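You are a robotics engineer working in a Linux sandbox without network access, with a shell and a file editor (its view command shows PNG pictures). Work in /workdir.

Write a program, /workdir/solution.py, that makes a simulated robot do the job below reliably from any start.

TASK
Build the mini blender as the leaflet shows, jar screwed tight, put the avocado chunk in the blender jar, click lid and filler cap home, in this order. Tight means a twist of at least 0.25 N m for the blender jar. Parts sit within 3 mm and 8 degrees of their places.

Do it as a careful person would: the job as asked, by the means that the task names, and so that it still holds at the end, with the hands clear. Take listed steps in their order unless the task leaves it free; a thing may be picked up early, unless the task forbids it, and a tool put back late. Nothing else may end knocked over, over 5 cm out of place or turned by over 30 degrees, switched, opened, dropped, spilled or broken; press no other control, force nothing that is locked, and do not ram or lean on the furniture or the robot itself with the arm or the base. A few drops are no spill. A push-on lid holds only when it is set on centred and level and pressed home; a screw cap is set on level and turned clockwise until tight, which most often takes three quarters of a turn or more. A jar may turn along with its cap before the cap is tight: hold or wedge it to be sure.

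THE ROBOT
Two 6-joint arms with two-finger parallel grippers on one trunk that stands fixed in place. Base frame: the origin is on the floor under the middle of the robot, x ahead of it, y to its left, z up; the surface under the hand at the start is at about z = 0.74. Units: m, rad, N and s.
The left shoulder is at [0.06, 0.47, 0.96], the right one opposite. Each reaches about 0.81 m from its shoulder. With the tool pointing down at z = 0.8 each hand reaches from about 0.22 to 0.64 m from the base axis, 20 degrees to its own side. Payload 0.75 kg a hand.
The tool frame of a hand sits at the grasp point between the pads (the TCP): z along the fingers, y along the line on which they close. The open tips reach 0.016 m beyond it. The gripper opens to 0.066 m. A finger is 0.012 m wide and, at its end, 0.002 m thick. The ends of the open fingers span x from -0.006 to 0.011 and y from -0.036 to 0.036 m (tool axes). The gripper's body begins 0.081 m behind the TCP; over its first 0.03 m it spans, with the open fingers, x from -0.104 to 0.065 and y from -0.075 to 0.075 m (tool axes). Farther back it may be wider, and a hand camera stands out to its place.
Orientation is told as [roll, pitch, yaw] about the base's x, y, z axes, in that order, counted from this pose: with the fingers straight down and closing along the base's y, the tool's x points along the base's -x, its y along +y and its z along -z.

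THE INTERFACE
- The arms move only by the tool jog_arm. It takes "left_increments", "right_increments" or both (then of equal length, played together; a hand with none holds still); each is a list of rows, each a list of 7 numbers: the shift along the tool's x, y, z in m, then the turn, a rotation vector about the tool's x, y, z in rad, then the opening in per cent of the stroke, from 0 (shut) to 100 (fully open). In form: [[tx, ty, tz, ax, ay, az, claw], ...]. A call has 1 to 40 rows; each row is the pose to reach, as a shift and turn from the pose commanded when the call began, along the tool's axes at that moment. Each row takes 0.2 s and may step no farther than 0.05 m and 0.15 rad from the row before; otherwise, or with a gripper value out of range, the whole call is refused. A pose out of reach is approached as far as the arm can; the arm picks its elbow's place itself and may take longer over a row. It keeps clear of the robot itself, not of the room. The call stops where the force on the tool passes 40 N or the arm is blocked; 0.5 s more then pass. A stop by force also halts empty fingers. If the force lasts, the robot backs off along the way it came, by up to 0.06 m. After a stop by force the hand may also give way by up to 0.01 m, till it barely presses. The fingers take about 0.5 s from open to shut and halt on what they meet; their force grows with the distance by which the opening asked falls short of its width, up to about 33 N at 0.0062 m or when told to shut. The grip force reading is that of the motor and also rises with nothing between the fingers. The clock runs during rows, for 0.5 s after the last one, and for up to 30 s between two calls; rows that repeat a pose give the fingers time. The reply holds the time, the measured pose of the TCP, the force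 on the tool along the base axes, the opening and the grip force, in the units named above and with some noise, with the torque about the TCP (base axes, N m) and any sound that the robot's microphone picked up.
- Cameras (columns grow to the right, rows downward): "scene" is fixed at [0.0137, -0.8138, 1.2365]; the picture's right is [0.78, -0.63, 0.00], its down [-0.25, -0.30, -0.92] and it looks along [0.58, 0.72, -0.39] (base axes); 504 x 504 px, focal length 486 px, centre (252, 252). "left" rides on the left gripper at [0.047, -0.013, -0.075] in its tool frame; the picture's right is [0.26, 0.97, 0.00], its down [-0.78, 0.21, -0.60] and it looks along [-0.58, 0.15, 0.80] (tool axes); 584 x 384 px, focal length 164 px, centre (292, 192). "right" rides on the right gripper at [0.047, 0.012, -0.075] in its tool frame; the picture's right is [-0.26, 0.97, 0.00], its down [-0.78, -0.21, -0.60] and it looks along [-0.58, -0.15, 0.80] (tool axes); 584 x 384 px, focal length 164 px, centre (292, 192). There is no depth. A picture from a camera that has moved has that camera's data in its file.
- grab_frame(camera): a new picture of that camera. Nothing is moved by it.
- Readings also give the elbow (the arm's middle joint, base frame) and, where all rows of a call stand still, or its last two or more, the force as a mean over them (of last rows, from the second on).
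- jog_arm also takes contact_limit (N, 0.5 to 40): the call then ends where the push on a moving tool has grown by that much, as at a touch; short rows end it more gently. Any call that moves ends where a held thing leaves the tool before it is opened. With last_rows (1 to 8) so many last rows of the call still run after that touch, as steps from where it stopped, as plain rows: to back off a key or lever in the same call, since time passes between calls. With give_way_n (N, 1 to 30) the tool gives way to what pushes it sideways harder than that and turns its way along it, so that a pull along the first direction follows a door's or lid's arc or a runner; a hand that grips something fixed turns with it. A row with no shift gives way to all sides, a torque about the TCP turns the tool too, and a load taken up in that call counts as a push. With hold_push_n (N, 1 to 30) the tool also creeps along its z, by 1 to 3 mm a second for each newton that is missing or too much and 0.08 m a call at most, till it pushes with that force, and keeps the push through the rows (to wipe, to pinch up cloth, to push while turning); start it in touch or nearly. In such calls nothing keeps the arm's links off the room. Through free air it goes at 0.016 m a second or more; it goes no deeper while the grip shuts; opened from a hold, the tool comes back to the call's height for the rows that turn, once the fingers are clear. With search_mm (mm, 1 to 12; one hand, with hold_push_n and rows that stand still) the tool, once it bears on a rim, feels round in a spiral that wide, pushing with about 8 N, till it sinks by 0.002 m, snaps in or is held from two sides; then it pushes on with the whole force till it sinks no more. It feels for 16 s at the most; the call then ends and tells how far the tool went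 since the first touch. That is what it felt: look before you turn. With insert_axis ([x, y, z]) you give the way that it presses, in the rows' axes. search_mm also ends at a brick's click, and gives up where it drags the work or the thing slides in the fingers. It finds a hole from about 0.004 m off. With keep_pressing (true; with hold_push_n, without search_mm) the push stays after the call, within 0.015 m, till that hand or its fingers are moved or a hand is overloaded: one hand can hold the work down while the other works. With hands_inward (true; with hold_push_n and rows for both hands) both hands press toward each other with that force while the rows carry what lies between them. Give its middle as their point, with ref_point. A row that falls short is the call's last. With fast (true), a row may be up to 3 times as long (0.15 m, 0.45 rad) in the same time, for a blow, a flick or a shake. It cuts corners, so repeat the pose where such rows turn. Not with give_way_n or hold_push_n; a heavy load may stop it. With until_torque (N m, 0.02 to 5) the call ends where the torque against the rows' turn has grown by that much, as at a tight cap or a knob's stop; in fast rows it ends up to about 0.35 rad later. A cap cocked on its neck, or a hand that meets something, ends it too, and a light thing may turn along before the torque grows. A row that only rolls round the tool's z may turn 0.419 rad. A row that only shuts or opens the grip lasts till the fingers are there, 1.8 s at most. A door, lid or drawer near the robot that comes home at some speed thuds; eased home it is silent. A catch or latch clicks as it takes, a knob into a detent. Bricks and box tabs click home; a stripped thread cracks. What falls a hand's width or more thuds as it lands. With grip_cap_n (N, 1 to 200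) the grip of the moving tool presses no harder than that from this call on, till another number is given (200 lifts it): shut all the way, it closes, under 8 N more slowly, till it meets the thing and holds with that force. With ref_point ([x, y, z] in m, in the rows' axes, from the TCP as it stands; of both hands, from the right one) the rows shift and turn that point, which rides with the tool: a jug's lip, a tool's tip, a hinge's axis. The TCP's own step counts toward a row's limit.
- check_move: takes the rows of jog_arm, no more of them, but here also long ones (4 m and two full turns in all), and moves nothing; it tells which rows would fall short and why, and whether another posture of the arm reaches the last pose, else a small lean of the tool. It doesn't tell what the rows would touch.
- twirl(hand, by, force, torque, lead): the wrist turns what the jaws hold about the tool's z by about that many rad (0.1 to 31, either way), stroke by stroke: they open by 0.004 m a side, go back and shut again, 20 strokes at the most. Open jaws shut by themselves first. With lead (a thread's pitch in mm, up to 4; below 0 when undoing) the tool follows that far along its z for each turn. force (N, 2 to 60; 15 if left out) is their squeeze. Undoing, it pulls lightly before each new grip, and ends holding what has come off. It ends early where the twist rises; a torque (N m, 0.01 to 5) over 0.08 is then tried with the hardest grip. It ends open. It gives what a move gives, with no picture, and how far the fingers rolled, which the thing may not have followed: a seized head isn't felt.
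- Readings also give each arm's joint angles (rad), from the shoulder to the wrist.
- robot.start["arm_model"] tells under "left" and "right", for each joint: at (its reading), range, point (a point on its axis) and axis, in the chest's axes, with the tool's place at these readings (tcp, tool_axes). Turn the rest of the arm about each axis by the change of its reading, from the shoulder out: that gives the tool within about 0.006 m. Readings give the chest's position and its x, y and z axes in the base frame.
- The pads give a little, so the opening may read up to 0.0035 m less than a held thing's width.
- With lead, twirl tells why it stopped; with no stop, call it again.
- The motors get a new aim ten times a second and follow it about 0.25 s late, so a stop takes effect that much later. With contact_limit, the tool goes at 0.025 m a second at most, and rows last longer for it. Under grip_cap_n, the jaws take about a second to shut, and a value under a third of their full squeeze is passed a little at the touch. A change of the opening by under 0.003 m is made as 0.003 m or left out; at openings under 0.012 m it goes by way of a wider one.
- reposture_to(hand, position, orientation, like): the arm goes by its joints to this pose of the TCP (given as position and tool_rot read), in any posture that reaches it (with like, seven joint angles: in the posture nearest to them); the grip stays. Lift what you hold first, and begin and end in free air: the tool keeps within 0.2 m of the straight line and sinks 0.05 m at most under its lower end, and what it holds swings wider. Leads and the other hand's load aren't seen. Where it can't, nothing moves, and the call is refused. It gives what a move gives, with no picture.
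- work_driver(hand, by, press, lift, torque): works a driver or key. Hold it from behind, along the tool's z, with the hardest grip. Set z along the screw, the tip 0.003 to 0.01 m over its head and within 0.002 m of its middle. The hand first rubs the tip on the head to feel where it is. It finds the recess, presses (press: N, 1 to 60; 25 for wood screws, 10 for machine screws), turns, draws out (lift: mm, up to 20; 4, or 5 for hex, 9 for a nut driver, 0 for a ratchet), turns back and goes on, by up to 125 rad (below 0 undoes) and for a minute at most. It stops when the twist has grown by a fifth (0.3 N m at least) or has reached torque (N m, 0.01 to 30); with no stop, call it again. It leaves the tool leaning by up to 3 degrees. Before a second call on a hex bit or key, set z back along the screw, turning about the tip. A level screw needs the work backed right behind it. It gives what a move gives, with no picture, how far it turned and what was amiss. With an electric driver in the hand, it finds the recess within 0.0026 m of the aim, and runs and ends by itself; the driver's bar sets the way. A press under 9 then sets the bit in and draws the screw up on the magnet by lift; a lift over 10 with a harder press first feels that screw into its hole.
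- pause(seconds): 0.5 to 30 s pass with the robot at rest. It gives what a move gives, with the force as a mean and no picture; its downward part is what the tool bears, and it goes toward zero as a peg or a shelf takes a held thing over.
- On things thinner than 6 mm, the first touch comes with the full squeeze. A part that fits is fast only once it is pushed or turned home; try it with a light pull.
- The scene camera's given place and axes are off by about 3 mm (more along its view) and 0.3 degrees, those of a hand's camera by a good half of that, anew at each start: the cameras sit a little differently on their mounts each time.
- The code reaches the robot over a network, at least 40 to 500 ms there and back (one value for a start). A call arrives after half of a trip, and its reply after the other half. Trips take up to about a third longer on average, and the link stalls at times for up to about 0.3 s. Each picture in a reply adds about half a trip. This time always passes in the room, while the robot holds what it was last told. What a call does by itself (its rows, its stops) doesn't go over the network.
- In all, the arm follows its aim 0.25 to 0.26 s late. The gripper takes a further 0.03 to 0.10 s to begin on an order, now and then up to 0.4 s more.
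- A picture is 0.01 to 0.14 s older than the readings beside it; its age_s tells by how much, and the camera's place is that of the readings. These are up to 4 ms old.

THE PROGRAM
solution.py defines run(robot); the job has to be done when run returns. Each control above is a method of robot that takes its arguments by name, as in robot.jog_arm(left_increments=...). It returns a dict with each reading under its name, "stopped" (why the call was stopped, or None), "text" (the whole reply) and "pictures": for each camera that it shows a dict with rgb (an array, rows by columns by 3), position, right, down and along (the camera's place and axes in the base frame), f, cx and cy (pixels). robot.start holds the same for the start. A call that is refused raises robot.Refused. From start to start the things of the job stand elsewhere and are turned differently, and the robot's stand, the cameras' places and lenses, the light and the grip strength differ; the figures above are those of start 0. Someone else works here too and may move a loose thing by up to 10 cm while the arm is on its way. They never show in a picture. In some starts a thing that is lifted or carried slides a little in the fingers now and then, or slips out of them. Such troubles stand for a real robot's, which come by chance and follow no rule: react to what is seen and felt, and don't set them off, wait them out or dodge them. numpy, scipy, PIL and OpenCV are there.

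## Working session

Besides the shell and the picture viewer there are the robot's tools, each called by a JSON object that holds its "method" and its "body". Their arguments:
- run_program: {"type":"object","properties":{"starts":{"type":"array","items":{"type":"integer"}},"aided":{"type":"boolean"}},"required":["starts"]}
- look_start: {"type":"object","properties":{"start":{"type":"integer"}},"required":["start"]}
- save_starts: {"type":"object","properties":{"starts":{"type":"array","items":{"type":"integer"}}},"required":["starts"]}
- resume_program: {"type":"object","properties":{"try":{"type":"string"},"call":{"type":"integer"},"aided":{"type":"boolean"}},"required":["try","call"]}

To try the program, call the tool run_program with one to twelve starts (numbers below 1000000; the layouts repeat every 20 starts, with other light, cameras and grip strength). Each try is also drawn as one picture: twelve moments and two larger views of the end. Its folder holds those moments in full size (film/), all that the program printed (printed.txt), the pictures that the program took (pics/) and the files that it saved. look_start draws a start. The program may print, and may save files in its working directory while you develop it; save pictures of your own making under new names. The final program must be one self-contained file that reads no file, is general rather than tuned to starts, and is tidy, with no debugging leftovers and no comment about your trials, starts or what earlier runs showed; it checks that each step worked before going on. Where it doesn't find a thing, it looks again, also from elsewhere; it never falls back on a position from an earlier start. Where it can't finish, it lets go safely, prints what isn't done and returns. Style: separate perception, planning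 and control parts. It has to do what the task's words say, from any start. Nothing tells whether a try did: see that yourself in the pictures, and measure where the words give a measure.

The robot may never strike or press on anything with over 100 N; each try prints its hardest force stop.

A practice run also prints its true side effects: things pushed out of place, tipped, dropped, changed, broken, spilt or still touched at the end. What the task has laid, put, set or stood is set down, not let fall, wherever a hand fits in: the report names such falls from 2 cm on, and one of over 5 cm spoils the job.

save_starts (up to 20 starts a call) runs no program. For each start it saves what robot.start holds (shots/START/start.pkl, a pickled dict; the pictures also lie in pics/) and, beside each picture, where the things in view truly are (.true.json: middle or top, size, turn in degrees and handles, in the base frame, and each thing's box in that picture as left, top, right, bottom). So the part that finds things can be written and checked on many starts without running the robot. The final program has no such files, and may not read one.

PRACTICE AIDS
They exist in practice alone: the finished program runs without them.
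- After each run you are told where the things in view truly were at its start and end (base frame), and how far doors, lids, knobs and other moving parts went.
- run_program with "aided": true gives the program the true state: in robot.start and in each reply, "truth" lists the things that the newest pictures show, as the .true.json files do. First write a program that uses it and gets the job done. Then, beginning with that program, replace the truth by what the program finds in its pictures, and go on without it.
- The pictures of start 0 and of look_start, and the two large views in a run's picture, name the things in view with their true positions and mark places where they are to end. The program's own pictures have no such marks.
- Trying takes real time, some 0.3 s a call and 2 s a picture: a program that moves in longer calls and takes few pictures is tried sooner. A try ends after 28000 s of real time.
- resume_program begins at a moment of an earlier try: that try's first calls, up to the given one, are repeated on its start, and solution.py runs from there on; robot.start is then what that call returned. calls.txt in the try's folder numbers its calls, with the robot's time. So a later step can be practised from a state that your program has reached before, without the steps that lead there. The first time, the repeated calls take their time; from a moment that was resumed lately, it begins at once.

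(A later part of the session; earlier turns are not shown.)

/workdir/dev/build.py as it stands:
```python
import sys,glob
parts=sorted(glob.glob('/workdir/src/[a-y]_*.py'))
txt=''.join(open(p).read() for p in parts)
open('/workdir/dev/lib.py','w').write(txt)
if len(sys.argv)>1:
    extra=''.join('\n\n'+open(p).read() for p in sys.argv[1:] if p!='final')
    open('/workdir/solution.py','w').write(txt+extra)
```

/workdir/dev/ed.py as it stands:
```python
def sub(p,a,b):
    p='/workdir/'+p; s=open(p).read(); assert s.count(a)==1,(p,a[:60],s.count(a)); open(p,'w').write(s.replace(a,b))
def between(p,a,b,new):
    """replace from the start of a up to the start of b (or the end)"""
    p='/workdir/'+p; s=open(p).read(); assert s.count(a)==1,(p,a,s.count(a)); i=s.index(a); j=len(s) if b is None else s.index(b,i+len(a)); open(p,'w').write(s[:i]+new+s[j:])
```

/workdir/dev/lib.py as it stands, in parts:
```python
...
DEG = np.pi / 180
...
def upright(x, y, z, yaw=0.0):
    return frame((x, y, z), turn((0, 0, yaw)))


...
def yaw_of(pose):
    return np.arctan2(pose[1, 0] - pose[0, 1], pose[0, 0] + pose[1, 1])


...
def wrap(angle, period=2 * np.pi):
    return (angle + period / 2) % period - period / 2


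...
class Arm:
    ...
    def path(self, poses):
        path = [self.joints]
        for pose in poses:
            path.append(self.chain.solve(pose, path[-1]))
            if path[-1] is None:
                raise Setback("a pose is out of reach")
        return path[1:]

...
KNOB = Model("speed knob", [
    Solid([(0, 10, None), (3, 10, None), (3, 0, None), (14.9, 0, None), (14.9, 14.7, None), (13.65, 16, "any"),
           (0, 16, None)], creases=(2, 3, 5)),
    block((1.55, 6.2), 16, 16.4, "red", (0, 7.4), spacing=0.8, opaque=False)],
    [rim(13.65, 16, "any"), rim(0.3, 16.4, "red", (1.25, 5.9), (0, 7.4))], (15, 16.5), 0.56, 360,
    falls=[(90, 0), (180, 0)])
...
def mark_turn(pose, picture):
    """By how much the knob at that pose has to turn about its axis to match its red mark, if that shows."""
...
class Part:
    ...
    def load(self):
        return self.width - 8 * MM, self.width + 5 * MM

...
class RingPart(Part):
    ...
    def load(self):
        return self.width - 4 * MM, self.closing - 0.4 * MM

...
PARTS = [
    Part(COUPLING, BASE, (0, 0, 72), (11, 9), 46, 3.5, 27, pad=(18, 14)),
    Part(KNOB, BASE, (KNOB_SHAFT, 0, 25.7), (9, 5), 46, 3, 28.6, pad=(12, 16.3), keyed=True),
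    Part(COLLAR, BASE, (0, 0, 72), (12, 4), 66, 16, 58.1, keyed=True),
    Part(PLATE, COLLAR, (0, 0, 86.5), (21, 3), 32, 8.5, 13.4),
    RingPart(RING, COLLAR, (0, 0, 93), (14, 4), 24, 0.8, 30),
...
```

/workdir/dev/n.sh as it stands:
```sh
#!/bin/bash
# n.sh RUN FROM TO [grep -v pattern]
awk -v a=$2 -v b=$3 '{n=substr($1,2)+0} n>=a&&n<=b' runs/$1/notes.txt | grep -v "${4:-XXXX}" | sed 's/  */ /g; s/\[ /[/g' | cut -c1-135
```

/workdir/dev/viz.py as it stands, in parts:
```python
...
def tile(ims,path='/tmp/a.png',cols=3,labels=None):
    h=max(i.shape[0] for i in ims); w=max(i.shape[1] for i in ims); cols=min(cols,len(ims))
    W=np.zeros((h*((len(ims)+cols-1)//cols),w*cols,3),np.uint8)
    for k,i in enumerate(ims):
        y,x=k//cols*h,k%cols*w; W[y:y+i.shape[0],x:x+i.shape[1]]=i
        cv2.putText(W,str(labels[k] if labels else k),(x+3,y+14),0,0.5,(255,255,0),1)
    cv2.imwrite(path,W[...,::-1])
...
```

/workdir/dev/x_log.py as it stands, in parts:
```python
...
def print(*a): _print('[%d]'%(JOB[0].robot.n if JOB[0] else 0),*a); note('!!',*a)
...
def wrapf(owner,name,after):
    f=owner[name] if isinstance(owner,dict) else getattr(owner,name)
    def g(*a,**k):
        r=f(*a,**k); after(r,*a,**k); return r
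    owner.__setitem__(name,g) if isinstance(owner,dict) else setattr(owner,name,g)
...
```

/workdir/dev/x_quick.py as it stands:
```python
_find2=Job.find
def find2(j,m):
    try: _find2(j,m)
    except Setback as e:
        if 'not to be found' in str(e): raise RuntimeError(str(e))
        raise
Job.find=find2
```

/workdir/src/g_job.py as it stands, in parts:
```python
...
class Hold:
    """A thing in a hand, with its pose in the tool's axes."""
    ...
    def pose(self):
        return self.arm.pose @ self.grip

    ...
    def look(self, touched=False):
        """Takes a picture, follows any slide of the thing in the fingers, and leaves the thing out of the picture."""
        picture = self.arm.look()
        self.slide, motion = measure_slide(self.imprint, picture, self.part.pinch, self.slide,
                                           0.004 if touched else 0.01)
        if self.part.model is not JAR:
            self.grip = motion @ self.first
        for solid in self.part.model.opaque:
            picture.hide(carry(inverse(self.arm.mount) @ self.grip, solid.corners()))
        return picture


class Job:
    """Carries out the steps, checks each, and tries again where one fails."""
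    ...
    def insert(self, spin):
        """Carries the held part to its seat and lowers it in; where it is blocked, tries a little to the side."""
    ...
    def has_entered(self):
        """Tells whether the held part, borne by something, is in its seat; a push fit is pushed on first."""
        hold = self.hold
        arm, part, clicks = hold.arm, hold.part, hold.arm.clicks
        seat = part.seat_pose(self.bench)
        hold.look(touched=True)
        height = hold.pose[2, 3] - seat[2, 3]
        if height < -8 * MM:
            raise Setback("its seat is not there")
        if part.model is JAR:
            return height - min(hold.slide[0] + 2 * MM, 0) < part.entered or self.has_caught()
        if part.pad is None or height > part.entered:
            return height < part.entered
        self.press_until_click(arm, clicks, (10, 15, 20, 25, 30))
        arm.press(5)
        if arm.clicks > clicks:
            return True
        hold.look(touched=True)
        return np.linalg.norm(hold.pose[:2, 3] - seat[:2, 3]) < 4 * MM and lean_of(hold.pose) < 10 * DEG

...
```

```bash
cd /workdir && python3 - <<'E'
import sys; sys.path.insert(0,'dev')
from ed import *
sub('src/g_job.py','''            self.grip = motion @ self.first
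''','''            self.grip = motion @ self.first
        if self.part.model is KNOB:
            self.grip = self.grip @ upright(0, 0, 0, mark_turn(self.pose, picture))
''')
sub('src/g_job.py','''        if part.pad is None or height > part.entered:
''','''        if part.model is KNOB and abs(wrap(yaw_of(hold.pose) - yaw_of(seat))) > 5 * DEG:
            return False
        if part.pad is None or height > part.entered:
''')
E
cat > dev/x_spin.py <<'E'
def _spin(j):
    k=int(np.asarray(j.robot.start['pictures']['scene']['rgb']).sum())%2; th=(20 if k else -20)*DEG; print('belief off by',th/DEG)
    PARTS[1].spins=np.array([th]); init=Hold.__init__; ins=Job.insert
    def i2(h,arm,part,pose): init(h,arm,part,pose@upright(0,0,0,-th) if part.model is KNOB else pose)
    Hold.__init__=i2
    Job.insert=lambda j,spin: ins(j,0.0 if j.hold.part.model is KNOB else spin)
    steps=j.steps(); j.steps=lambda: steps[:4]
HOOKS.append(_spin)
wrapf(G,'mark_turn',lambda r,*a: print('mark %.1f'%(r/DEG)))
E
python3 dev/build.py dev/x_log.py dev/x_quick.py dev/x_spin.py; awk 'length>120' src/*.py
```

```text
(no output)
```

{"method": "run_program", "body": {"starts": [123,126,118,112], "aided": true}}

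```text
start 123: the program ran to its end; ended at 370 s after 213 calls; force stops 0; side effects: none; picture: runs/058_start123/film.png
truly, at the start (base frame, m): jar collar middle [0.45, 0.297, 0.762], turned -30.0 degrees; spindle plate middle [0.545, 0.402, 0.758], turned -70.0 degrees; sealing ring middle [0.537, 0.295, 0.748], turned -90.0 degrees; drive coupling middle [0.37, 0.287, 0.751], turned -90.0 degrees; speed knob middle [0.466, 0.494, 0.748], turned -156.0 degrees; blunt beater middle [0.406, 0.424, 0.753], turned 103.0 degrees; blender jar middle [0.5, -0.137, 0.799], turned -90.0 degrees; avocado chunk middle [0.365, -0.051, 0.757], turned 115.0 degrees; blender jar top [0.5, -0.152, 0.759], turned 90.0 degrees; jar lid middle [0.405, -0.157, 0.755], turned -90.0 degrees; filler cap middle [0.324, -0.167, 0.754], turned -90.0 degrees; pink drying tray middle [0.425, -0.107, 0.746], turned -90.0 degrees; mini blender base middle [0.495, 0.122, 0.782], turned -90.0 degrees; blue drying tray middle [0.455, 0.347, 0.747], turned -90.0 degrees; yellow t-shirt middle [0.671, 0.383, 0.771], its own corners (two of the hem, then the upper outer ends) [[0.751, 0.387, 0.741], [0.679, 0.379, 0.741], [0.623, 0.481, 0.741], [0.727, 0.306, 0.741]], the middle of its top edge [0.588, 0.406, 0.746], 21% lying open
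truly, at the end (base frame, m): jar collar middle [0.369, 0.082, 0.829], turned -89.0 degrees; spindle plate middle [0.545, 0.402, 0.758], turned -70.0 degrees; sealing ring middle [0.537, 0.295, 0.748], turned -90.0 degrees; drive coupling middle [0.369, 0.082, 0.819], turned -117.0 degrees; speed knob middle [0.29, 0.079, 0.774], turned -87.0 degrees; blender jar middle [0.5, -0.137, 0.799], turned -90.0 degrees; avocado chunk middle [0.365, -0.051, 0.757], turned 115.0 degrees; blender jar top [0.5, -0.152, 0.759], turned 90.0 degrees; jar lid middle [0.405, -0.157, 0.755], turned -90.0 degrees; filler cap middle [0.324, -0.167, 0.754], turned -90.0 degrees; blue drying tray middle [0.455, 0.347, 0.747], turned -90.0 degrees; brush cushion middle [0.533, -0.597, 0.746], turned -5.0 degrees
[0] belief off by 20.0
[143] mark 17.9
[152] mark 18.8
[213] The job is done.

start 126: the program ran to its end; ended at 651 s after 370 calls; force stops 0; side effects: none; picture: runs/058_start126/film.png
truly, at the start (base frame, m): jar collar middle [0.4, 0.297, 0.762], turned -30.0 degrees; spindle plate middle [0.495, 0.402, 0.758], turned -70.0 degrees; sealing ring middle [0.487, 0.295, 0.748], turned -90.0 degrees; drive coupling middle [0.32, 0.287, 0.751], turned -90.0 degrees; speed knob middle [0.298, 0.377, 0.752], turned -98.0 degrees; blunt beater middle [0.281, 0.502, 0.748], turned -153.0 degrees; blender jar middle [0.455, -0.11, 0.799], turned -93.0 degrees; avocado chunk middle [0.325, -0.016, 0.757], turned 112.0 degrees; blender jar top [0.454, -0.124, 0.759], turned 87.0 degrees; jar lid middle [0.359, -0.125, 0.755], turned -93.0 degrees; filler cap middle [0.279, -0.13, 0.754], turned -93.0 degrees; blue drying tray middle [0.405, 0.347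, 0.747], turned -90.0 degrees; pink drying tray middle [0.381, -0.076, 0.746], turned -93.0 degrees; mini blender base middle [0.445, 0.122, 0.782], turned -90.0 degrees; yellow t-shirt middle [0.621, 0.383, 0.771], its own corners (two of the hem, then the upper outer ends) [[0.701, 0.387, 0.741], [0.629, 0.379, 0.741], [0.573, 0.481, 0.741], [0.677, 0.306, 0.741]], the middle of its top edge [0.538, 0.406, 0.746], 21% lying open
truly, at the end (base frame, m): jar collar middle [0.357, 0.109, 0.829], turned -92.0 degrees; spindle plate middle [0.495, 0.402, 0.758], turned -70.0 degrees; sealing ring middle [0.487, 0.295, 0.748], turned -90.0 degrees; drive coupling middle [0.357, 0.11, 0.819], turned -106.0 degrees; speed knob middle [0.278, 0.111, 0.774], turned -92.0 degrees; blunt beater middle [0.281, 0.502, 0.748], turned -153.0 degrees; blender jar middle [0.455, -0.11, 0.799], turned -93.0 degrees; avocado chunk middle [0.325, -0.016, 0.757], turned 112.0 degrees; blender jar top [0.454, -0.124, 0.759], turned 87.0 degrees; jar lid middle [0.359, -0.125, 0.755], turned -93.0 degrees; filler cap middle [0.279, -0.13, 0.754], turned -93.0 degrees; blue drying tray middle [0.405, 0.347, 0.747], turned -90.0 degrees; brush cushion middle [0.483, -0.597, 0.746], turned -5.0 degrees; yellow t-shirt middle [0.621, 0.383, 0.771], its own corners (two of the hem, then the upper outer ends) [[0.701, 0.387, 0.741], [0.629, 0.379, 0.741], [0.573, 0.481, 0.741], [0.677, 0.306, 0.741]], the middle of its top edge [0.538, 0.406, 0.746], 21% lying open; hair towel middle [0.602, -0.361, 0.761], its own corners [[0.678, -0.285, 0.743], [0.61, -0.342, 0.743], [0.463, -0.307, 0.778], [0.566, -0.484, 0.746]], 28% lying open
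[0] belief off by 20.0
[141] mark 18.2
[150] mark 18.5
[301] Fit the jar collar: it does not go in.
[370] The job is done.

start 118: the program ran to its end; ended at 408 s after 215 calls; force stops 0; side effects: none; picture: runs/058_start118/film.png
truly, at the start (base frame, m): jar collar middle [0.5, 0.247, 0.762], turned -30.0 degrees; spindle plate middle [0.595, 0.352, 0.758], turned -70.0 degrees; sealing ring middle [0.587, 0.245, 0.748], turned -90.0 degrees; drive coupling middle [0.42, 0.237, 0.751], turned -90.0 degrees; speed knob middle [0.54, 0.45, 0.748], turned 80.0 degrees; blunt beater middle [0.473, 0.378, 0.753], turned 2.0 degrees; blender jar middle [0.542, -0.16, 0.799], turned -92.0 degrees; avocado chunk middle [0.41, -0.069, 0.757], turned 113.0 degrees; blender jar top [0.541, -0.175, 0.759], turned 88.0 degrees; jar lid middle [0.446, -0.176, 0.755], turned -92.0 degrees; filler cap middle [0.366, -0.183, 0.754], turned -92.0 degrees; pink drying tray middle [0.468, -0.127, 0.746], turned -92.0 degrees; blue drying tray middle [0.505, 0.297, 0.747], turned -90.0 degrees; mini blender base middle [0.545, 0.072, 0.782], turned -90.0 degrees; yellow t-shirt middle [0.721, 0.333, 0.771], its own corners (two of the hem, then the upper outer ends) [[0.801, 0.338, 0.741], [0.729, 0.329, 0.741], [0.673, 0.431, 0.741], [0.777, 0.256, 0.741]], the middle of its top edge [0.638, 0.356, 0.746], 21% lying open
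truly, at the end (base frame, m): jar collar middle [0.416, 0.063, 0.829], turned -90.0 degrees; spindle plate middle [0.595, 0.352, 0.758], turned -70.0 degrees; sealing ring middle [0.587, 0.245, 0.748], turned -90.0 degrees; drive coupling middle [0.416, 0.064, 0.819], turned -104.0 degrees; speed knob middle [0.337, 0.063, 0.774], turned -89.0 degrees; blunt beater middle [0.473, 0.378, 0.753], turned 2.0 degrees; blender jar middle [0.542, -0.16, 0.799], turned -92.0 degrees; avocado chunk middle [0.41, -0.069, 0.757], turned 113.0 degrees; blender jar top [0.541, -0.175, 0.759], turned 88.0 degrees; jar lid middle [0.446, -0.176, 0.755], turned -92.0 degrees; filler cap middle [0.366, -0.183, 0.754], turned -92.0 degrees; blue drying tray middle [0.505, 0.297, 0.747], turned -90.0 degrees
[0] belief off by 20.0
[142] mark 16.6
[152] mark 17.1
[215] The job is done.

start 112: the program ran to its end; ended at 526 s after 270 calls; force stops 0; side effects: none; picture: runs/058_start112/film.png
truly, at the start (base frame, m): jar collar middle [0.4, 0.097, 0.762], turned -30.0 degrees; spindle plate middle [0.495, 0.202, 0.758], turned -70.0 degrees; sealing ring middle [0.487, 0.095, 0.748], turned -90.0 degrees; drive coupling middle [0.32, 0.087, 0.751], turned -90.0 degrees; speed knob middle [0.291, 0.164, 0.752], turned 153.0 degrees; blunt beater middle [0.387, 0.298, 0.748], turned 79.0 degrees; blender jar middle [0.468, -0.306, 0.799], turned -83.0 degrees; avocado chunk middle [0.324, -0.238, 0.757], turned 122.0 degrees; blender jar top [0.47, -0.321, 0.759], turned 97.0 degrees; jar lid middle [0.376, -0.338, 0.755], turned -83.0 degrees; filler cap middle [0.298, -0.358, 0.754], turned -83.0 degrees; blue drying tray middle [0.405, 0.147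, 0.747], turned -90.0 degrees; mini blender base middle [0.445, -0.078, 0.782], turned -90.0 degrees; pink drying tray middle [0.39, -0.286, 0.746], turned -83.0 degrees
truly, at the end (base frame, m): jar collar middle [0.361, -0.041, 0.829], turned -92.0 degrees; spindle plate middle [0.495, 0.202, 0.758], turned -70.0 degrees; sealing ring middle [0.487, 0.095, 0.748], turned -90.0 degrees; drive coupling middle [0.362, -0.041, 0.819], turned -92.0 degrees; speed knob middle [0.283, -0.039, 0.774], turned -93.0 degrees; blunt beater middle [0.387, 0.298, 0.748], turned 79.0 degrees; blender jar middle [0.468, -0.306, 0.799], turned -83.0 degrees; avocado chunk middle [0.324, -0.238, 0.757], turned 122.0 degrees; blender jar top [0.47, -0.321, 0.759], turned 97.0 degrees; jar lid middle [0.376, -0.338, 0.755], turned -83.0 degrees; filler cap middle [0.298, -0.358, 0.754], turned -83.0 degrees; pink drying tray middle [0.39, -0.286, 0.746], turned -83.0 degrees; hair towel middle [0.602, -0.561, 0.761], its own corners [[0.678, -0.485, 0.743], [0.61, -0.542, 0.743], [0.464, -0.507, 0.778], [0.566, -0.684, 0.746]], 28% lying open
[0] belief off by 20.0
[142] mark 19.7
[152] mark 20.3
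[212] Fit the jar collar: it slipped out of the fingers.
[270] The job is done.
```

```bash
cd /workdir && dev/n.sh 058_start126 165 225 "cand\|stack" | cut -c1-110 | head -12; echo; dev/n.sh 058_start112 165 240 "cand\|stack" | cut -c1-110 | head -14; python3 - <<'E'
import sys; sys.path.insert(0,'/workdir/dev')
from lib import *
import pickle
for r in ('058_start126','058_start112'):
    L=pickle.load(open('/workdir/runs/%s/log.pkl'%r,'rb'))
    print(r,[(k,e['truth']['jar collar']['yaw'],e['truth']['jar collar']['tilt']) for k,e in enumerate(L['pics']) if e['hold'] and e['hold'][0]=='jar collar'][:5])
E
```

```text
[166] press 20 z 42.9 F22
[172] ===== Fit the jar collar t=351
[172] plan left tilt 0 roll 0 room 12 [0.]
[176] see #28 jar collar 0.83 [0.5 0.2 -0.3] err [0.6 0. -0.9] 0 tilt 0/0
[187] glide [-1. -0.3 -1.2] F2 w65.9
[201] glide [0.1 0. 12.7] F9 w57.4
[203] entered False [0.2 -0.2 10.5] err [1.1 -0.2 -1.7] 7 tilt 0/0
[211] glide [-0.3 -1.4 12.7] F12 w57.4
[213] entered False [-0.2 -1.4 10.7] err [1.5 0.4 -1.5] 7 tilt 0/0
[221] glide [0.4 -0.5 12.7] F11 w57.4
[223] entered False [1.5 -1.9 10.6] err [1.4 -0.1 -1.5] 7 tilt 0/0

[165] glide [0.3 -0.1 2.7] F8 w12.3
[167] press 20 z 43.6 F26
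[173] ===== Fit the jar collar t=326
[173] plan left tilt 9 roll 20 room 12 [0.]
[178] see #28 jar collar 0.03 [-0.8 3.5 0. ] err [10.7 -57.9 -0.7] 1 tilt 0/0
[178] FIND jar collar
[186] sift #31 jar collar L0/0.74 L177/0.55 L93/0.28 err [0.6 0.2 -0.4] 0 tilt 0/0
[193] sift #34 jar collar L0/0.83 L0/0.82 L176/0.53 L176/0.53 err [0.7 0.2 -0.3] 1 tilt 0/0
[193] plan left tilt 9 roll 10 room 12 [0.]
[196] see #35 jar collar 0.78 [0.4 -0.3 0.4] err [1.1 -0.1 0. ] 0 tilt 0/0
[208] glide [-0.8 -0.2 -1.6] F1 w66.0
[211] stopped: stopped in row 6 (left hand): the held thing left the tool; the commanded pose is now the measu
[212] !! Fit the jar collar: it slipped out of the fingers.
[215] FIND jar collar
058_start126 [(30, -98.0, 0), (31, -98.0, 0), (32, -98.0, 0), (33, -98.0, 0), (34, -98.0, 0)]
058_start112 [(45, -92.0, 0), (46, -92.0, 0)]
```

```bash
cd /workdir && python3 dev/build.py final && awk 'length>120' solution.py; python3 dev/unused.py | head -2; grep -n "truth\|open(\|pickle\|DROP\|HOOKS" solution.py; cp solution.py backup/final_d.py; cp -r src backup/src_final_d; diff backup/final_c.py solution.py | grep -c '^[<>]'; grep -n "#" solution.py | grep -v "# ==\|# ----" | grep -i "start\|trial\|run \|earlier"
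```

```text
never loaded ['_', 'run', 'score']
attrs set()
18
```

{"method": "run_program", "body": {"starts": [130,131,132,133,134,135,136,137,138,143]}}

```text
start 130: the program ran to its end; ended at 1079 s after 690 calls; force stops 0; side effects: none; picture: runs/059_start130/film.png
truly, at the start (base frame, m): jar collar middle [0.4, 0.297, 0.762], turned -30.0 degrees; spindle plate middle [0.495, 0.402, 0.758], turned -70.0 degrees; sealing ring middle [0.487, 0.295, 0.748], turned -90.0 degrees; drive coupling middle [0.32, 0.287, 0.751], turned -90.0 degrees; speed knob middle [0.405, 0.482, 0.748], turned -102.0 degrees; blunt beater middle [0.352, 0.391, 0.752], turned -139.0 degrees; blender jar middle [0.471, -0.111, 0.799], turned -77.0 degrees; avocado chunk middle [0.321, -0.057, 0.757], turned 128.0 degrees; blender jar top [0.474, -0.125, 0.759], turned 103.0 degrees; jar lid middle [0.383, -0.151, 0.755], turned -77.0 degrees; filler cap middle [0.307, -0.179, 0.754], turned -77.0 degrees; pink drying tray middle [0.391, -0.098, 0.746], turned -77.0 degrees; mini blender base middle [0.445, 0.122, 0.782], turned -90.0 degrees; blue drying tray middle [0.405, 0.347, 0.747], turned -90.0 degrees
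truly, at the end (base frame, m): jar collar middle [0.364, 0.095, 0.829], turned -89.0 degrees; spindle plate middle [0.364, 0.094, 0.84], turned -112.0 degrees; sealing ring middle [0.364, 0.096, 0.835], turned -116.0 degrees; speed knob middle [0.285, 0.092, 0.774], turned -87.0 degrees; blunt beater middle [0.364, 0.094, 0.853], turned -176.0 degrees; blender jar middle [0.379, 0.093, 0.893], turned 172.0 degrees; avocado chunk middle [0.372, 0.089, 0.874], turned 144.0 degrees; blender jar top [0.364, 0.095, 0.853], turned -8.0 degrees; jar lid middle [0.364, 0.095, 0.953], turned -34.0 degrees; filler cap middle [0.364, 0.095, 0.968], turned -16.0 degrees; blue drying tray middle [0.405, 0.348, 0.747], turned -90.0 degrees; brush cushion middle [0.483, -0.597, 0.746], turned -5.0 degrees; hair towel middle [0.602, -0.361, 0.761], its own corners [[0.678, -0.285, 0.743], [0.61, -0.342, 0.743], [0.463, -0.307, 0.778], [0.566, -0.484, 0.746]], 28% lying open; yellow t-shirt middle [0.621, 0.383, 0.771], its own corners (two of the hem, then the upper outer ends) [[0.701, 0.387, 0.741], [0.629, 0.379, 0.741], [0.573, 0.481, 0.741], [0.677, 0.306, 0.741]], the middle of its top edge [0.538, 0.408, 0.746], 21% lying open
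Fit the blender jar: it slid in the fingers.
The job is done.

start 131: the program ran to its end; ended at 1033 s after 677 calls; force stops 0; side effects: none; picture: runs/059_start131/film.png
truly, at the start (base frame, m): jar collar middle [0.45, 0.147, 0.762], turned -30.0 degrees; spindle plate middle [0.545, 0.252, 0.758], turned -70.0 degrees; sealing ring middle [0.537, 0.145, 0.748], turned -90.0 degrees; drive coupling middle [0.37, 0.137, 0.751], turned -90.0 degrees; speed knob middle [0.522, 0.347, 0.748], turned 164.0 degrees; blunt beater middle [0.384, 0.244, 0.752], turned -79.0 degrees; blender jar middle [0.485, -0.288, 0.799], turned -91.0 degrees; avocado chunk middle [0.351, -0.2, 0.757], turned 114.0 degrees; blender jar top [0.485, -0.303, 0.759], turned 89.0 degrees; jar lid middle [0.39, -0.307, 0.755], turned -91.0 degrees; filler cap middle [0.309, -0.316, 0.754], turned -91.0 degrees; pink drying tray middle [0.41, -0.257, 0.746], turned -91.0 degrees; mini blender base middle [0.495, -0.028, 0.782], turned -90.0 degrees; blue drying tray middle [0.455, 0.197, 0.747], turned -90.0 degrees
truly, at the end (base frame, m): jar collar middle [0.367, -0.015, 0.829], turned -91.0 degrees; spindle plate middle [0.367, -0.015, 0.84], turned -100.0 degrees; sealing ring middle [0.367, -0.015, 0.835], turned -123.0 degrees; speed knob middle [0.288, -0.013, 0.774], turned -91.0 degrees; blunt beater middle [0.367, -0.015, 0.853], turned -106.0 degrees; blender jar middle [0.382, -0.013, 0.893], turned -174.0 degrees; avocado chunk middle [0.367, -0.005, 0.872], turned -5.0 degrees; blender jar top [0.367, -0.015, 0.853], turned 6.0 degrees; jar lid middle [0.367, -0.015, 0.953], turned -61.0 degrees; filler cap middle [0.367, -0.015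, 0.968], turned -63.0 degrees; pink drying tray middle [0.41, -0.257, 0.746], turned -91.0 degrees
Put the avocado chunk in: it slipped out of the fingers.
Put the avocado chunk in: it slipped out of the fingers.
The job is done.

start 132: the program ran to its end; ended at 1121 s after 645 calls; force stops 0; side effects: none; picture: runs/059_start132/film.png
truly, at the start (base frame, m): jar collar middle [0.4, 0.097, 0.762], turned -30.0 degrees; spindle plate middle [0.495, 0.202, 0.758], turned -70.0 degrees; sealing ring middle [0.487, 0.095, 0.748], turned -90.0 degrees; drive coupling middle [0.32, 0.087, 0.751], turned -90.0 degrees; speed knob middle [0.291, 0.164, 0.752], turned 153.0 degrees; blunt beater middle [0.387, 0.298, 0.748], turned 79.0 degrees; blender jar middle [0.468, -0.306, 0.799], turned -83.0 degrees; avocado chunk middle [0.324, -0.238, 0.757], turned 122.0 degrees; blender jar top [0.47, -0.321, 0.759], turned 97.0 degrees; jar lid middle [0.376, -0.338, 0.755], turned -83.0 degrees; filler cap middle [0.298, -0.358, 0.754], turned -83.0 degrees; mini blender base middle [0.445, -0.078, 0.782], turned -90.0 degrees; blue drying tray middle [0.405, 0.147, 0.747], turned -90.0 degrees; pink drying tray middle [0.39, -0.286, 0.746], turned -83.0 degrees; yellow t-shirt middle [0.621, 0.183, 0.771], its own corners (two of the hem, then the upper outer ends) [[0.701, 0.187, 0.741], [0.629, 0.179, 0.741], [0.573, 0.281, 0.741], [0.677, 0.106, 0.741]], the middle of its top edge [0.538, 0.206, 0.746], 21% lying open
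truly, at the end (base frame, m): jar collar middle [0.361, -0.047, 0.829], turned -95.0 degrees; spindle plate middle [0.36, -0.047, 0.84], turned -108.0 degrees; sealing ring middle [0.36, -0.048, 0.835], turned -111.0 degrees; speed knob middle [0.282, -0.04, 0.774], turned -96.0 degrees; blunt beater middle [0.36, -0.047, 0.853], turned 38.0 degrees; blender jar middle [0.373, -0.039, 0.893], turned -147.0 degrees; avocado chunk middle [0.361, -0.046, 0.875], turned 86.0 degrees; blender jar top [0.361, -0.047, 0.853], turned 33.0 degrees; jar lid middle [0.361, -0.047, 0.953], turned -58.0 degrees; filler cap middle [0.361, -0.047, 0.968], turned -57.0 degrees; pink drying tray middle [0.39, -0.286, 0.746], turned -83.0 degrees; hair towel middle [0.602, -0.561, 0.761], its own corners [[0.678, -0.485, 0.743], [0.61, -0.542, 0.743], [0.463, -0.507, 0.778], [0.566, -0.684, 0.746]], 28% lying open
The job is done.

start 133: the program ran to its end; ended at 1020 s after 628 calls; force stops 0; side effects: none; picture: runs/059_start133/film.png
truly, at the start (base frame, m): jar collar middle [0.45, 0.247, 0.762], turned -30.0 degrees; spindle plate middle [0.545, 0.352, 0.758], turned -70.0 degrees; sealing ring middle [0.537, 0.245, 0.748], turned -90.0 degrees; drive coupling middle [0.37, 0.237, 0.751], turned -90.0 degrees; speed knob middle [0.293, 0.324, 0.748], turned -156.0 degrees; blunt beater middle [0.39, 0.448, 0.748], turned -53.0 degrees; blender jar middle [0.521, -0.18, 0.799], turned -86.0 degrees; avocado chunk middle [0.381, -0.102, 0.757], turned 119.0 degrees; blender jar top [0.522, -0.194, 0.759], turned 94.0 degrees; jar lid middle [0.427, -0.206, 0.755], turned -86.0 degrees; filler cap middle [0.348, -0.221, 0.754], turned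 -86.0 degrees; pink drying tray middle [0.444, -0.154, 0.746], turned -86.0 degrees; mini blender base middle [0.495, 0.072, 0.782], turned -90.0 degrees; blue drying tray middle [0.455, 0.297, 0.747], turned -90.0 degrees
truly, at the end (base frame, m): jar collar middle [0.365, 0.03, 0.829], turned -88.0 degrees; spindle plate middle [0.365, 0.029, 0.84], turned -109.0 degrees; sealing ring middle [0.365, 0.029, 0.835], turned -112.0 degrees; speed knob middle [0.286, 0.027, 0.774], turned -89.0 degrees; blunt beater middle [0.365, 0.029, 0.853], turned -99.0 degrees; blender jar middle [0.377, 0.021, 0.893], turned 144.0 degrees; avocado chunk middle [0.37, 0.039, 0.874], turned -117.0 degrees; blender jar top [0.365, 0.03, 0.853], turned -36.0 degrees; jar lid middle [0.365, 0.03, 0.953], turned -68.0 degrees; filler cap middle [0.365, 0.03, 0.968], turned -40.0 degrees; blue drying tray middle [0.456, 0.297, 0.747], turned -90.0 degrees; brush cushion middle [0.533, -0.647, 0.746], turned -5.0 degrees
The job is done.

start 134: the program ran to its end; ended at 984 s after 633 calls; force stops 0; side effects: none; picture: runs/059_start134/film.png
truly, at the start (base frame, m): jar collar middle [0.45, 0.247, 0.762], turned -30.0 degrees; spindle plate middle [0.545, 0.352, 0.758], turned -70.0 degrees; sealing ring middle [0.537, 0.245, 0.748], turned -90.0 degrees; drive coupling middle [0.37, 0.237, 0.751], turned -90.0 degrees; speed knob middle [0.47, 0.342, 0.753], turned -171.0 degrees; blunt beater middle [0.351, 0.444, 0.748], turned -51.0 degrees; blender jar middle [0.529, -0.16, 0.799], turned -89.0 degrees; avocado chunk middle [0.393, -0.075, 0.757], turned 116.0 degrees; blender jar top [0.529, -0.175, 0.759], turned 91.0 degrees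; jar lid middle [0.434, -0.181, 0.755], turned -89.0 degrees; filler cap middle [0.354, -0.192, 0.754], turned -89.0 degrees; blue drying tray middle [0.455, 0.297, 0.747], turned -90.0 degrees; mini blender base middle [0.495, 0.072, 0.782], turned -90.0 degrees; pink drying tray middle [0.453, -0.131, 0.746], turned -89.0 degrees; yellow t-shirt middle [0.671, 0.333, 0.771], its own corners (two of the hem, then the upper outer ends) [[0.751, 0.337, 0.741], [0.679, 0.329, 0.741], [0.623, 0.431, 0.741], [0.727, 0.256, 0.741]], the middle of its top edge [0.588, 0.356, 0.746], 21% lying open
truly, at the end (base frame, m): jar collar middle [0.363, 0.055, 0.829], turned -91.0 degrees; spindle plate middle [0.363, 0.056, 0.84], turned -117.0 degrees; sealing ring middle [0.363, 0.056, 0.835], turned -125.0 degrees; speed knob middle [0.285, 0.056, 0.774], turned -90.0 degrees; blunt beater middle [0.363, 0.056, 0.853], turned -106.0 degrees; blender jar middle [0.377, 0.05, 0.893], turned 158.0 degrees; avocado chunk middle [0.35, 0.059, 0.872], turned -115.0 degrees; blender jar top [0.363, 0.055, 0.853], turned -22.0 degrees; jar lid middle [0.363, 0.055, 0.953], turned -89.0 degrees; filler cap middle [0.363, 0.055, 0.968], turned -37.0 degrees; blue drying tray middle [0.455, 0.297, 0.747], turned -90.0 degrees; brush cushion middle [0.533, -0.647, 0.746], turned -5.0 degrees
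The job is done.

start 135: the program ran to its end; ended at 951 s after 644 calls; force stops 0; side effects: none; picture: runs/059_start135/film.png
truly, at the start (base frame, m): jar collar middle [0.45, 0.147, 0.762], turned -30.0 degrees; spindle plate middle [0.545, 0.252, 0.758], turned -70.0 degrees; sealing ring middle [0.537, 0.145, 0.748], turned -90.0 degrees; drive coupling middle [0.37, 0.137, 0.751], turned -90.0 degrees; speed knob middle [0.342, 0.35, 0.748], turned -87.0 degrees; blunt beater middle [0.297, 0.265, 0.748], turned 175.0 degrees; blender jar middle [0.514, -0.261, 0.799], turned -90.0 degrees; avocado chunk middle [0.38, -0.175, 0.757], turned 115.0 degrees; blender jar top [0.514, -0.276, 0.759], turned 90.0 degrees; jar lid middle [0.419, -0.281, 0.755], turned -90.0 degrees; filler cap middle [0.339, -0.291, 0.754], turned -90.0 degrees; pink drying tray middle [0.44, -0.231, 0.746], turned -90.0 degrees; blue drying tray middle [0.455, 0.197, 0.747], turned -90.0 degrees; mini blender base middle [0.495, -0.028, 0.782], turned -90.0 degrees; yellow t-shirt middle [0.671, 0.233, 0.772], its own corners (two of the hem, then the upper outer ends) [[0.751, 0.237, 0.741], [0.679, 0.229, 0.741], [0.623, 0.331, 0.741], [0.727, 0.156, 0.741]], the middle of its top edge [0.588, 0.256, 0.746], 21% lying open
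truly, at the end (base frame, m): jar collar middle [0.365, -0.016, 0.829], turned -90.0 degrees; spindle plate middle [0.365, -0.016, 0.84], turned -101.0 degrees; sealing ring middle [0.365, -0.016, 0.835], turned -120.0 degrees; speed knob middle [0.286, -0.017, 0.774], turned -89.0 degrees; blunt beater middle [0.365, -0.016, 0.853], turned 133.0 degrees; blender jar middle [0.38, -0.014, 0.893], turned -172.0 degrees; avocado chunk middle [0.367, -0.017, 0.875], turned -123.0 degrees; blender jar top [0.365, -0.016, 0.853], turned 8.0 degrees; jar lid middle [0.365, -0.016, 0.953], turned -60.0 degrees; filler cap middle [0.365, -0.016, 0.968], turned -74.0 degrees; pink drying tray middle [0.44, -0.231, 0.746], turned -90.0 degrees
The job is done.

start 136: the program ran to its end; ended at 1011 s after 619 calls; force stops 0; side effects: none; picture: runs/059_start136/film.png
truly, at the start (base frame, m): jar collar middle [0.45, 0.247, 0.762], turned -30.0 degrees; spindle plate middle [0.545, 0.352, 0.758], turned -70.0 degrees; sealing ring middle [0.537, 0.245, 0.748], turned -90.0 degrees; drive coupling middle [0.37, 0.237, 0.751], turned -90.0 degrees; speed knob middle [0.374, 0.329, 0.752], turned -29.0 degrees; blunt beater middle [0.318, 0.426, 0.748], turned 175.0 degrees; blender jar middle [0.506, -0.171, 0.799], turned -92.0 degrees; avocado chunk middle [0.374, -0.08, 0.757], turned 113.0 degrees; blender jar top [0.505, -0.186, 0.759], turned 88.0 degrees; jar lid middle [0.41, -0.188, 0.755], turned -92.0 degrees; filler cap middle [0.33, -0.195, 0.754], turned -92.0 degrees; pink drying tray middle [0.432, -0.138, 0.746], turned -92.0 degrees; mini blender base middle [0.495, 0.072, 0.782], turned -90.0 degrees; blue drying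 tray middle [0.455, 0.297, 0.747], turned -90.0 degrees
truly, at the end (base frame, m): jar collar middle [0.366, 0.05, 0.829], turned -90.0 degrees; spindle plate middle [0.366, 0.049, 0.84], turned -122.0 degrees; sealing ring middle [0.366, 0.05, 0.835], turned -123.0 degrees; speed knob middle [0.287, 0.049, 0.774], turned -90.0 degrees; blunt beater middle [0.366, 0.05, 0.853], turned 157.0 degrees; blender jar middle [0.372, 0.036, 0.893], turned 114.0 degrees; avocado chunk middle [0.372, 0.057, 0.874], turned 90.0 degrees; blender jar top [0.366, 0.05, 0.853], turned -66.0 degrees; jar lid middle [0.366, 0.05, 0.953], turned -48.0 degrees; filler cap middle [0.366, 0.05, 0.968], turned -33.0 degrees; blue drying tray middle [0.455, 0.297, 0.747], turned -90.0 degrees; brush cushion middle [0.533, -0.647, 0.746], turned -5.0 degrees
The job is done.

start 137: the program ran to its end; ended at 1116 s after 659 calls; force stops 0; side effects: none; picture: runs/059_start137/film.png
truly, at the start (base frame, m): jar collar middle [0.45, 0.097, 0.762], turned -30.0 degrees; spindle plate middle [0.545, 0.202, 0.758], turned -70.0 degrees; sealing ring middle [0.537, 0.095, 0.748], turned -90.0 degrees; drive coupling middle [0.37, 0.087, 0.751], turned -90.0 degrees; speed knob middle [0.417, 0.298, 0.748], turned 174.0 degrees; blunt beater middle [0.373, 0.199, 0.752], turned -145.0 degrees; blender jar middle [0.507, -0.321, 0.799], turned -85.0 degrees; avocado chunk middle [0.366, -0.246, 0.757], turned 120.0 degrees; blender jar top [0.508, -0.336, 0.759], turned 95.0 degrees; jar lid middle [0.414, -0.349, 0.755], turned -85.0 degrees; filler cap middle [0.335, -0.365, 0.754], turned -85.0 degrees; blue drying tray middle [0.455, 0.147, 0.747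], turned -90.0 degrees; pink drying tray middle [0.43, -0.297, 0.746], turned -85.0 degrees; mini blender base middle [0.495, -0.078, 0.782], turned -90.0 degrees; yellow t-shirt middle [0.671, 0.183, 0.771], its own corners (two of the hem, then the upper outer ends) [[0.751, 0.187, 0.741], [0.679, 0.179, 0.741], [0.623, 0.281, 0.741], [0.727, 0.106, 0.741]], the middle of its top edge [0.588, 0.206, 0.746], 21% lying open; hair towel middle [0.652, -0.561, 0.761], its own corners [[0.728, -0.485, 0.743], [0.66, -0.542, 0.743], [0.513, -0.507, 0.778], [0.616, -0.684, 0.746]], 28% lying open
truly, at the end (base frame, m): jar collar middle [0.368, -0.043, 0.829], turned -93.0 degrees; spindle plate middle [0.368, -0.043, 0.84], turned -111.0 degrees; sealing ring middle [0.368, -0.043, 0.835], turned -113.0 degrees; speed knob middle [0.29, -0.04, 0.774], turned -92.0 degrees; blunt beater middle [0.368, -0.043, 0.853], turned -161.0 degrees; blender jar middle [0.38, -0.035, 0.893], turned -146.0 degrees; avocado chunk middle [0.382, -0.045, 0.871], turned 72.0 degrees; blender jar top [0.368, -0.043, 0.853], turned 34.0 degrees; jar lid middle [0.368, -0.043, 0.953], turned -58.0 degrees; filler cap middle [0.368, -0.043, 0.968], turned -53.0 degrees; pink drying tray middle [0.43, -0.297, 0.746], turned -85.0 degrees
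The job is done.

start 138: the program ran to its end; ended at 1165 s after 636 calls; force stops 0; side effects: none; picture: runs/059_start138/film.png
truly, at the start (base frame, m): jar collar middle [0.5, 0.247, 0.762], turned -30.0 degrees; spindle plate middle [0.595, 0.352, 0.758], turned -70.0 degrees; sealing ring middle [0.587, 0.245, 0.748], turned -90.0 degrees; drive coupling middle [0.42, 0.237, 0.751], turned -90.0 degrees; speed knob middle [0.54, 0.45, 0.748], turned 80.0 degrees; blunt beater middle [0.473, 0.378, 0.753], turned 2.0 degrees; blender jar middle [0.542, -0.16, 0.799], turned -92.0 degrees; avocado chunk middle [0.41, -0.069, 0.757], turned 113.0 degrees; blender jar top [0.541, -0.175, 0.759], turned 88.0 degrees; jar lid middle [0.446, -0.176, 0.755], turned -92.0 degrees; filler cap middle [0.366, -0.183, 0.754], turned -92.0 degrees; blue drying tray middle [0.505, 0.297, 0.747], turned -90.0 degrees; pink drying tray middle [0.468, -0.127, 0.746], turned -92.0 degrees; mini blender base middle [0.545, 0.072, 0.782], turned -90.0 degrees; yellow t-shirt middle [0.721, 0.333, 0.771], its own corners (two of the hem, then the upper outer ends) [[0.801, 0.338, 0.741], [0.729, 0.329, 0.741], [0.673, 0.431, 0.741], [0.777, 0.256, 0.741]], the middle of its top edge [0.638, 0.356, 0.746], 21% lying open
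truly, at the end (base frame, m): jar collar middle [0.412, 0.061, 0.829], turned -91.0 degrees; spindle plate middle [0.411, 0.061, 0.84], turned -98.0 degrees; sealing ring middle [0.412, 0.062, 0.835], turned -119.0 degrees; speed knob middle [0.333, 0.061, 0.774], turned -89.0 degrees; blunt beater middle [0.412, 0.061, 0.853], turned -27.0 degrees; blender jar middle [0.427, 0.063, 0.893], turned -174.0 degrees; avocado chunk middle [0.401, 0.069, 0.872], turned -135.0 degrees; blender jar top [0.412, 0.061, 0.853], turned 6.0 degrees; jar lid middle [0.412, 0.061, 0.953], turned -46.0 degrees; filler cap middle [0.412, 0.061, 0.968], turned -46.0 degrees; blue drying tray middle [0.505, 0.297, 0.747], turned -90.0 degrees
The job is done.

start 143: the program ran to its end; ended at 1174 s after 628 calls; force stops 0; side effects: none; picture: runs/059_start143/film.png
truly, at the start (base frame, m): jar collar middle [0.45, 0.297, 0.762], turned -30.0 degrees; spindle plate middle [0.545, 0.402, 0.758], turned -70.0 degrees; sealing ring middle [0.537, 0.295, 0.748], turned -90.0 degrees; drive coupling middle [0.37, 0.287, 0.751], turned -90.0 degrees; speed knob middle [0.466, 0.494, 0.748], turned -156.0 degrees; blunt beater middle [0.406, 0.424, 0.753], turned 103.0 degrees; blender jar middle [0.5, -0.137, 0.799], turned -90.0 degrees; avocado chunk middle [0.365, -0.051, 0.757], turned 115.0 degrees; blender jar top [0.5, -0.152, 0.759], turned 90.0 degrees; jar lid middle [0.405, -0.157, 0.755], turned -90.0 degrees; filler cap middle [0.324, -0.167, 0.754], turned -90.0 degrees; mini blender base middle [0.495, 0.122, 0.782], turned -90.0 degrees; blue drying tray middle [0.455, 0.347, 0.747], turned -90.0 degrees; pink drying tray middle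 [0.425, -0.107, 0.746], turned -90.0 degrees; yellow t-shirt middle [0.671, 0.383, 0.771], its own corners (two of the hem, then the upper outer ends) [[0.751, 0.387, 0.741], [0.679, 0.379, 0.741], [0.623, 0.481, 0.741], [0.727, 0.306, 0.741]], the middle of its top edge [0.588, 0.406, 0.746], 21% lying open
truly, at the end (base frame, m): jar collar middle [0.368, 0.085, 0.829], turned -89.0 degrees; spindle plate middle [0.368, 0.084, 0.84], turned -122.0 degrees; sealing ring middle [0.368, 0.084, 0.835], turned -126.0 degrees; speed knob middle [0.289, 0.084, 0.774], turned -90.0 degrees; blunt beater middle [0.368, 0.084, 0.853], turned 53.0 degrees; blender jar middle [0.382, 0.083, 0.893], turned 174.0 degrees; avocado chunk middle [0.371, 0.094, 0.874], turned -119.0 degrees; blender jar top [0.368, 0.085, 0.853], turned -6.0 degrees; jar lid middle [0.368, 0.085, 0.953], turned -44.0 degrees; filler cap middle [0.368, 0.085, 0.968], turned -44.0 degrees; blue drying tray middle [0.455, 0.347, 0.747], turned -90.0 degrees; brush cushion middle [0.533, -0.597, 0.746], turned -5.0 degrees
The job is done.
```

```bash
cd /workdir; cmp solution.py runs/059_start143/solution.py && cmp solution.py backup/final_d.py && echo "solution.py is the tested file"; grep -n "^import\|^from" solution.py | paste -s; python3 - <<'E'
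import sys,glob; sys.path.insert(0,'/workdir/dev')
import cv2,numpy as np
from viz import *
S=[130,131,132,133,134,135,136,137,138,143]
def pics(s): return sorted([f for f in glob.glob(f'/workdir/runs/059_start{s}/pics/*.png') if not f.split('/')[-1].startswith('000')],key=lambda f:int(f.split('/')[-1].split('_')[0]))
def g(f): return (255*(cv2.imread(f)[:,:,::-1]/255.)**0.6).astype(np.uint8)
ims=[];labs=[]
for s in S:
    im=cv2.imread(sorted(glob.glob(f'/workdir/runs/059_start{s}/film/*'))[-1])[:,:,::-1]; ims.append(cv2.resize(im,(280,280),interpolation=cv2.INTER_AREA)); labs.append(f'{s} end')
for s in S:
    f=pics(s)[22]; ims.append(cv2.resize(g(f)[60:280,182:402],(280,280))); labs.append(f'{s} '+f.split('/')[-1][:-4])
tile(ims,cols=5,labels=labs); cv2.imwrite('/tmp/ends.png',cv2.imread('/tmp/a.png'))
fs=pics(131); fs=[f for f in fs if 'right' in f][-34:-10]
tile([cv2.resize(g(f)[50:320,157:427],(175,175),interpolation=cv2.INTER_AREA) for f in fs],cols=8,labels=[f.split('/')[-1][:3] for f in fs])
E
```

```text
solution.py is the tested file
7:import copy	8:from functools import partial	9:from itertools import product	11:import cv2	12:import numpy as np	13:from scipy.spatial import cKDTree	14:from scipy.spatial.transform import Rotation
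```

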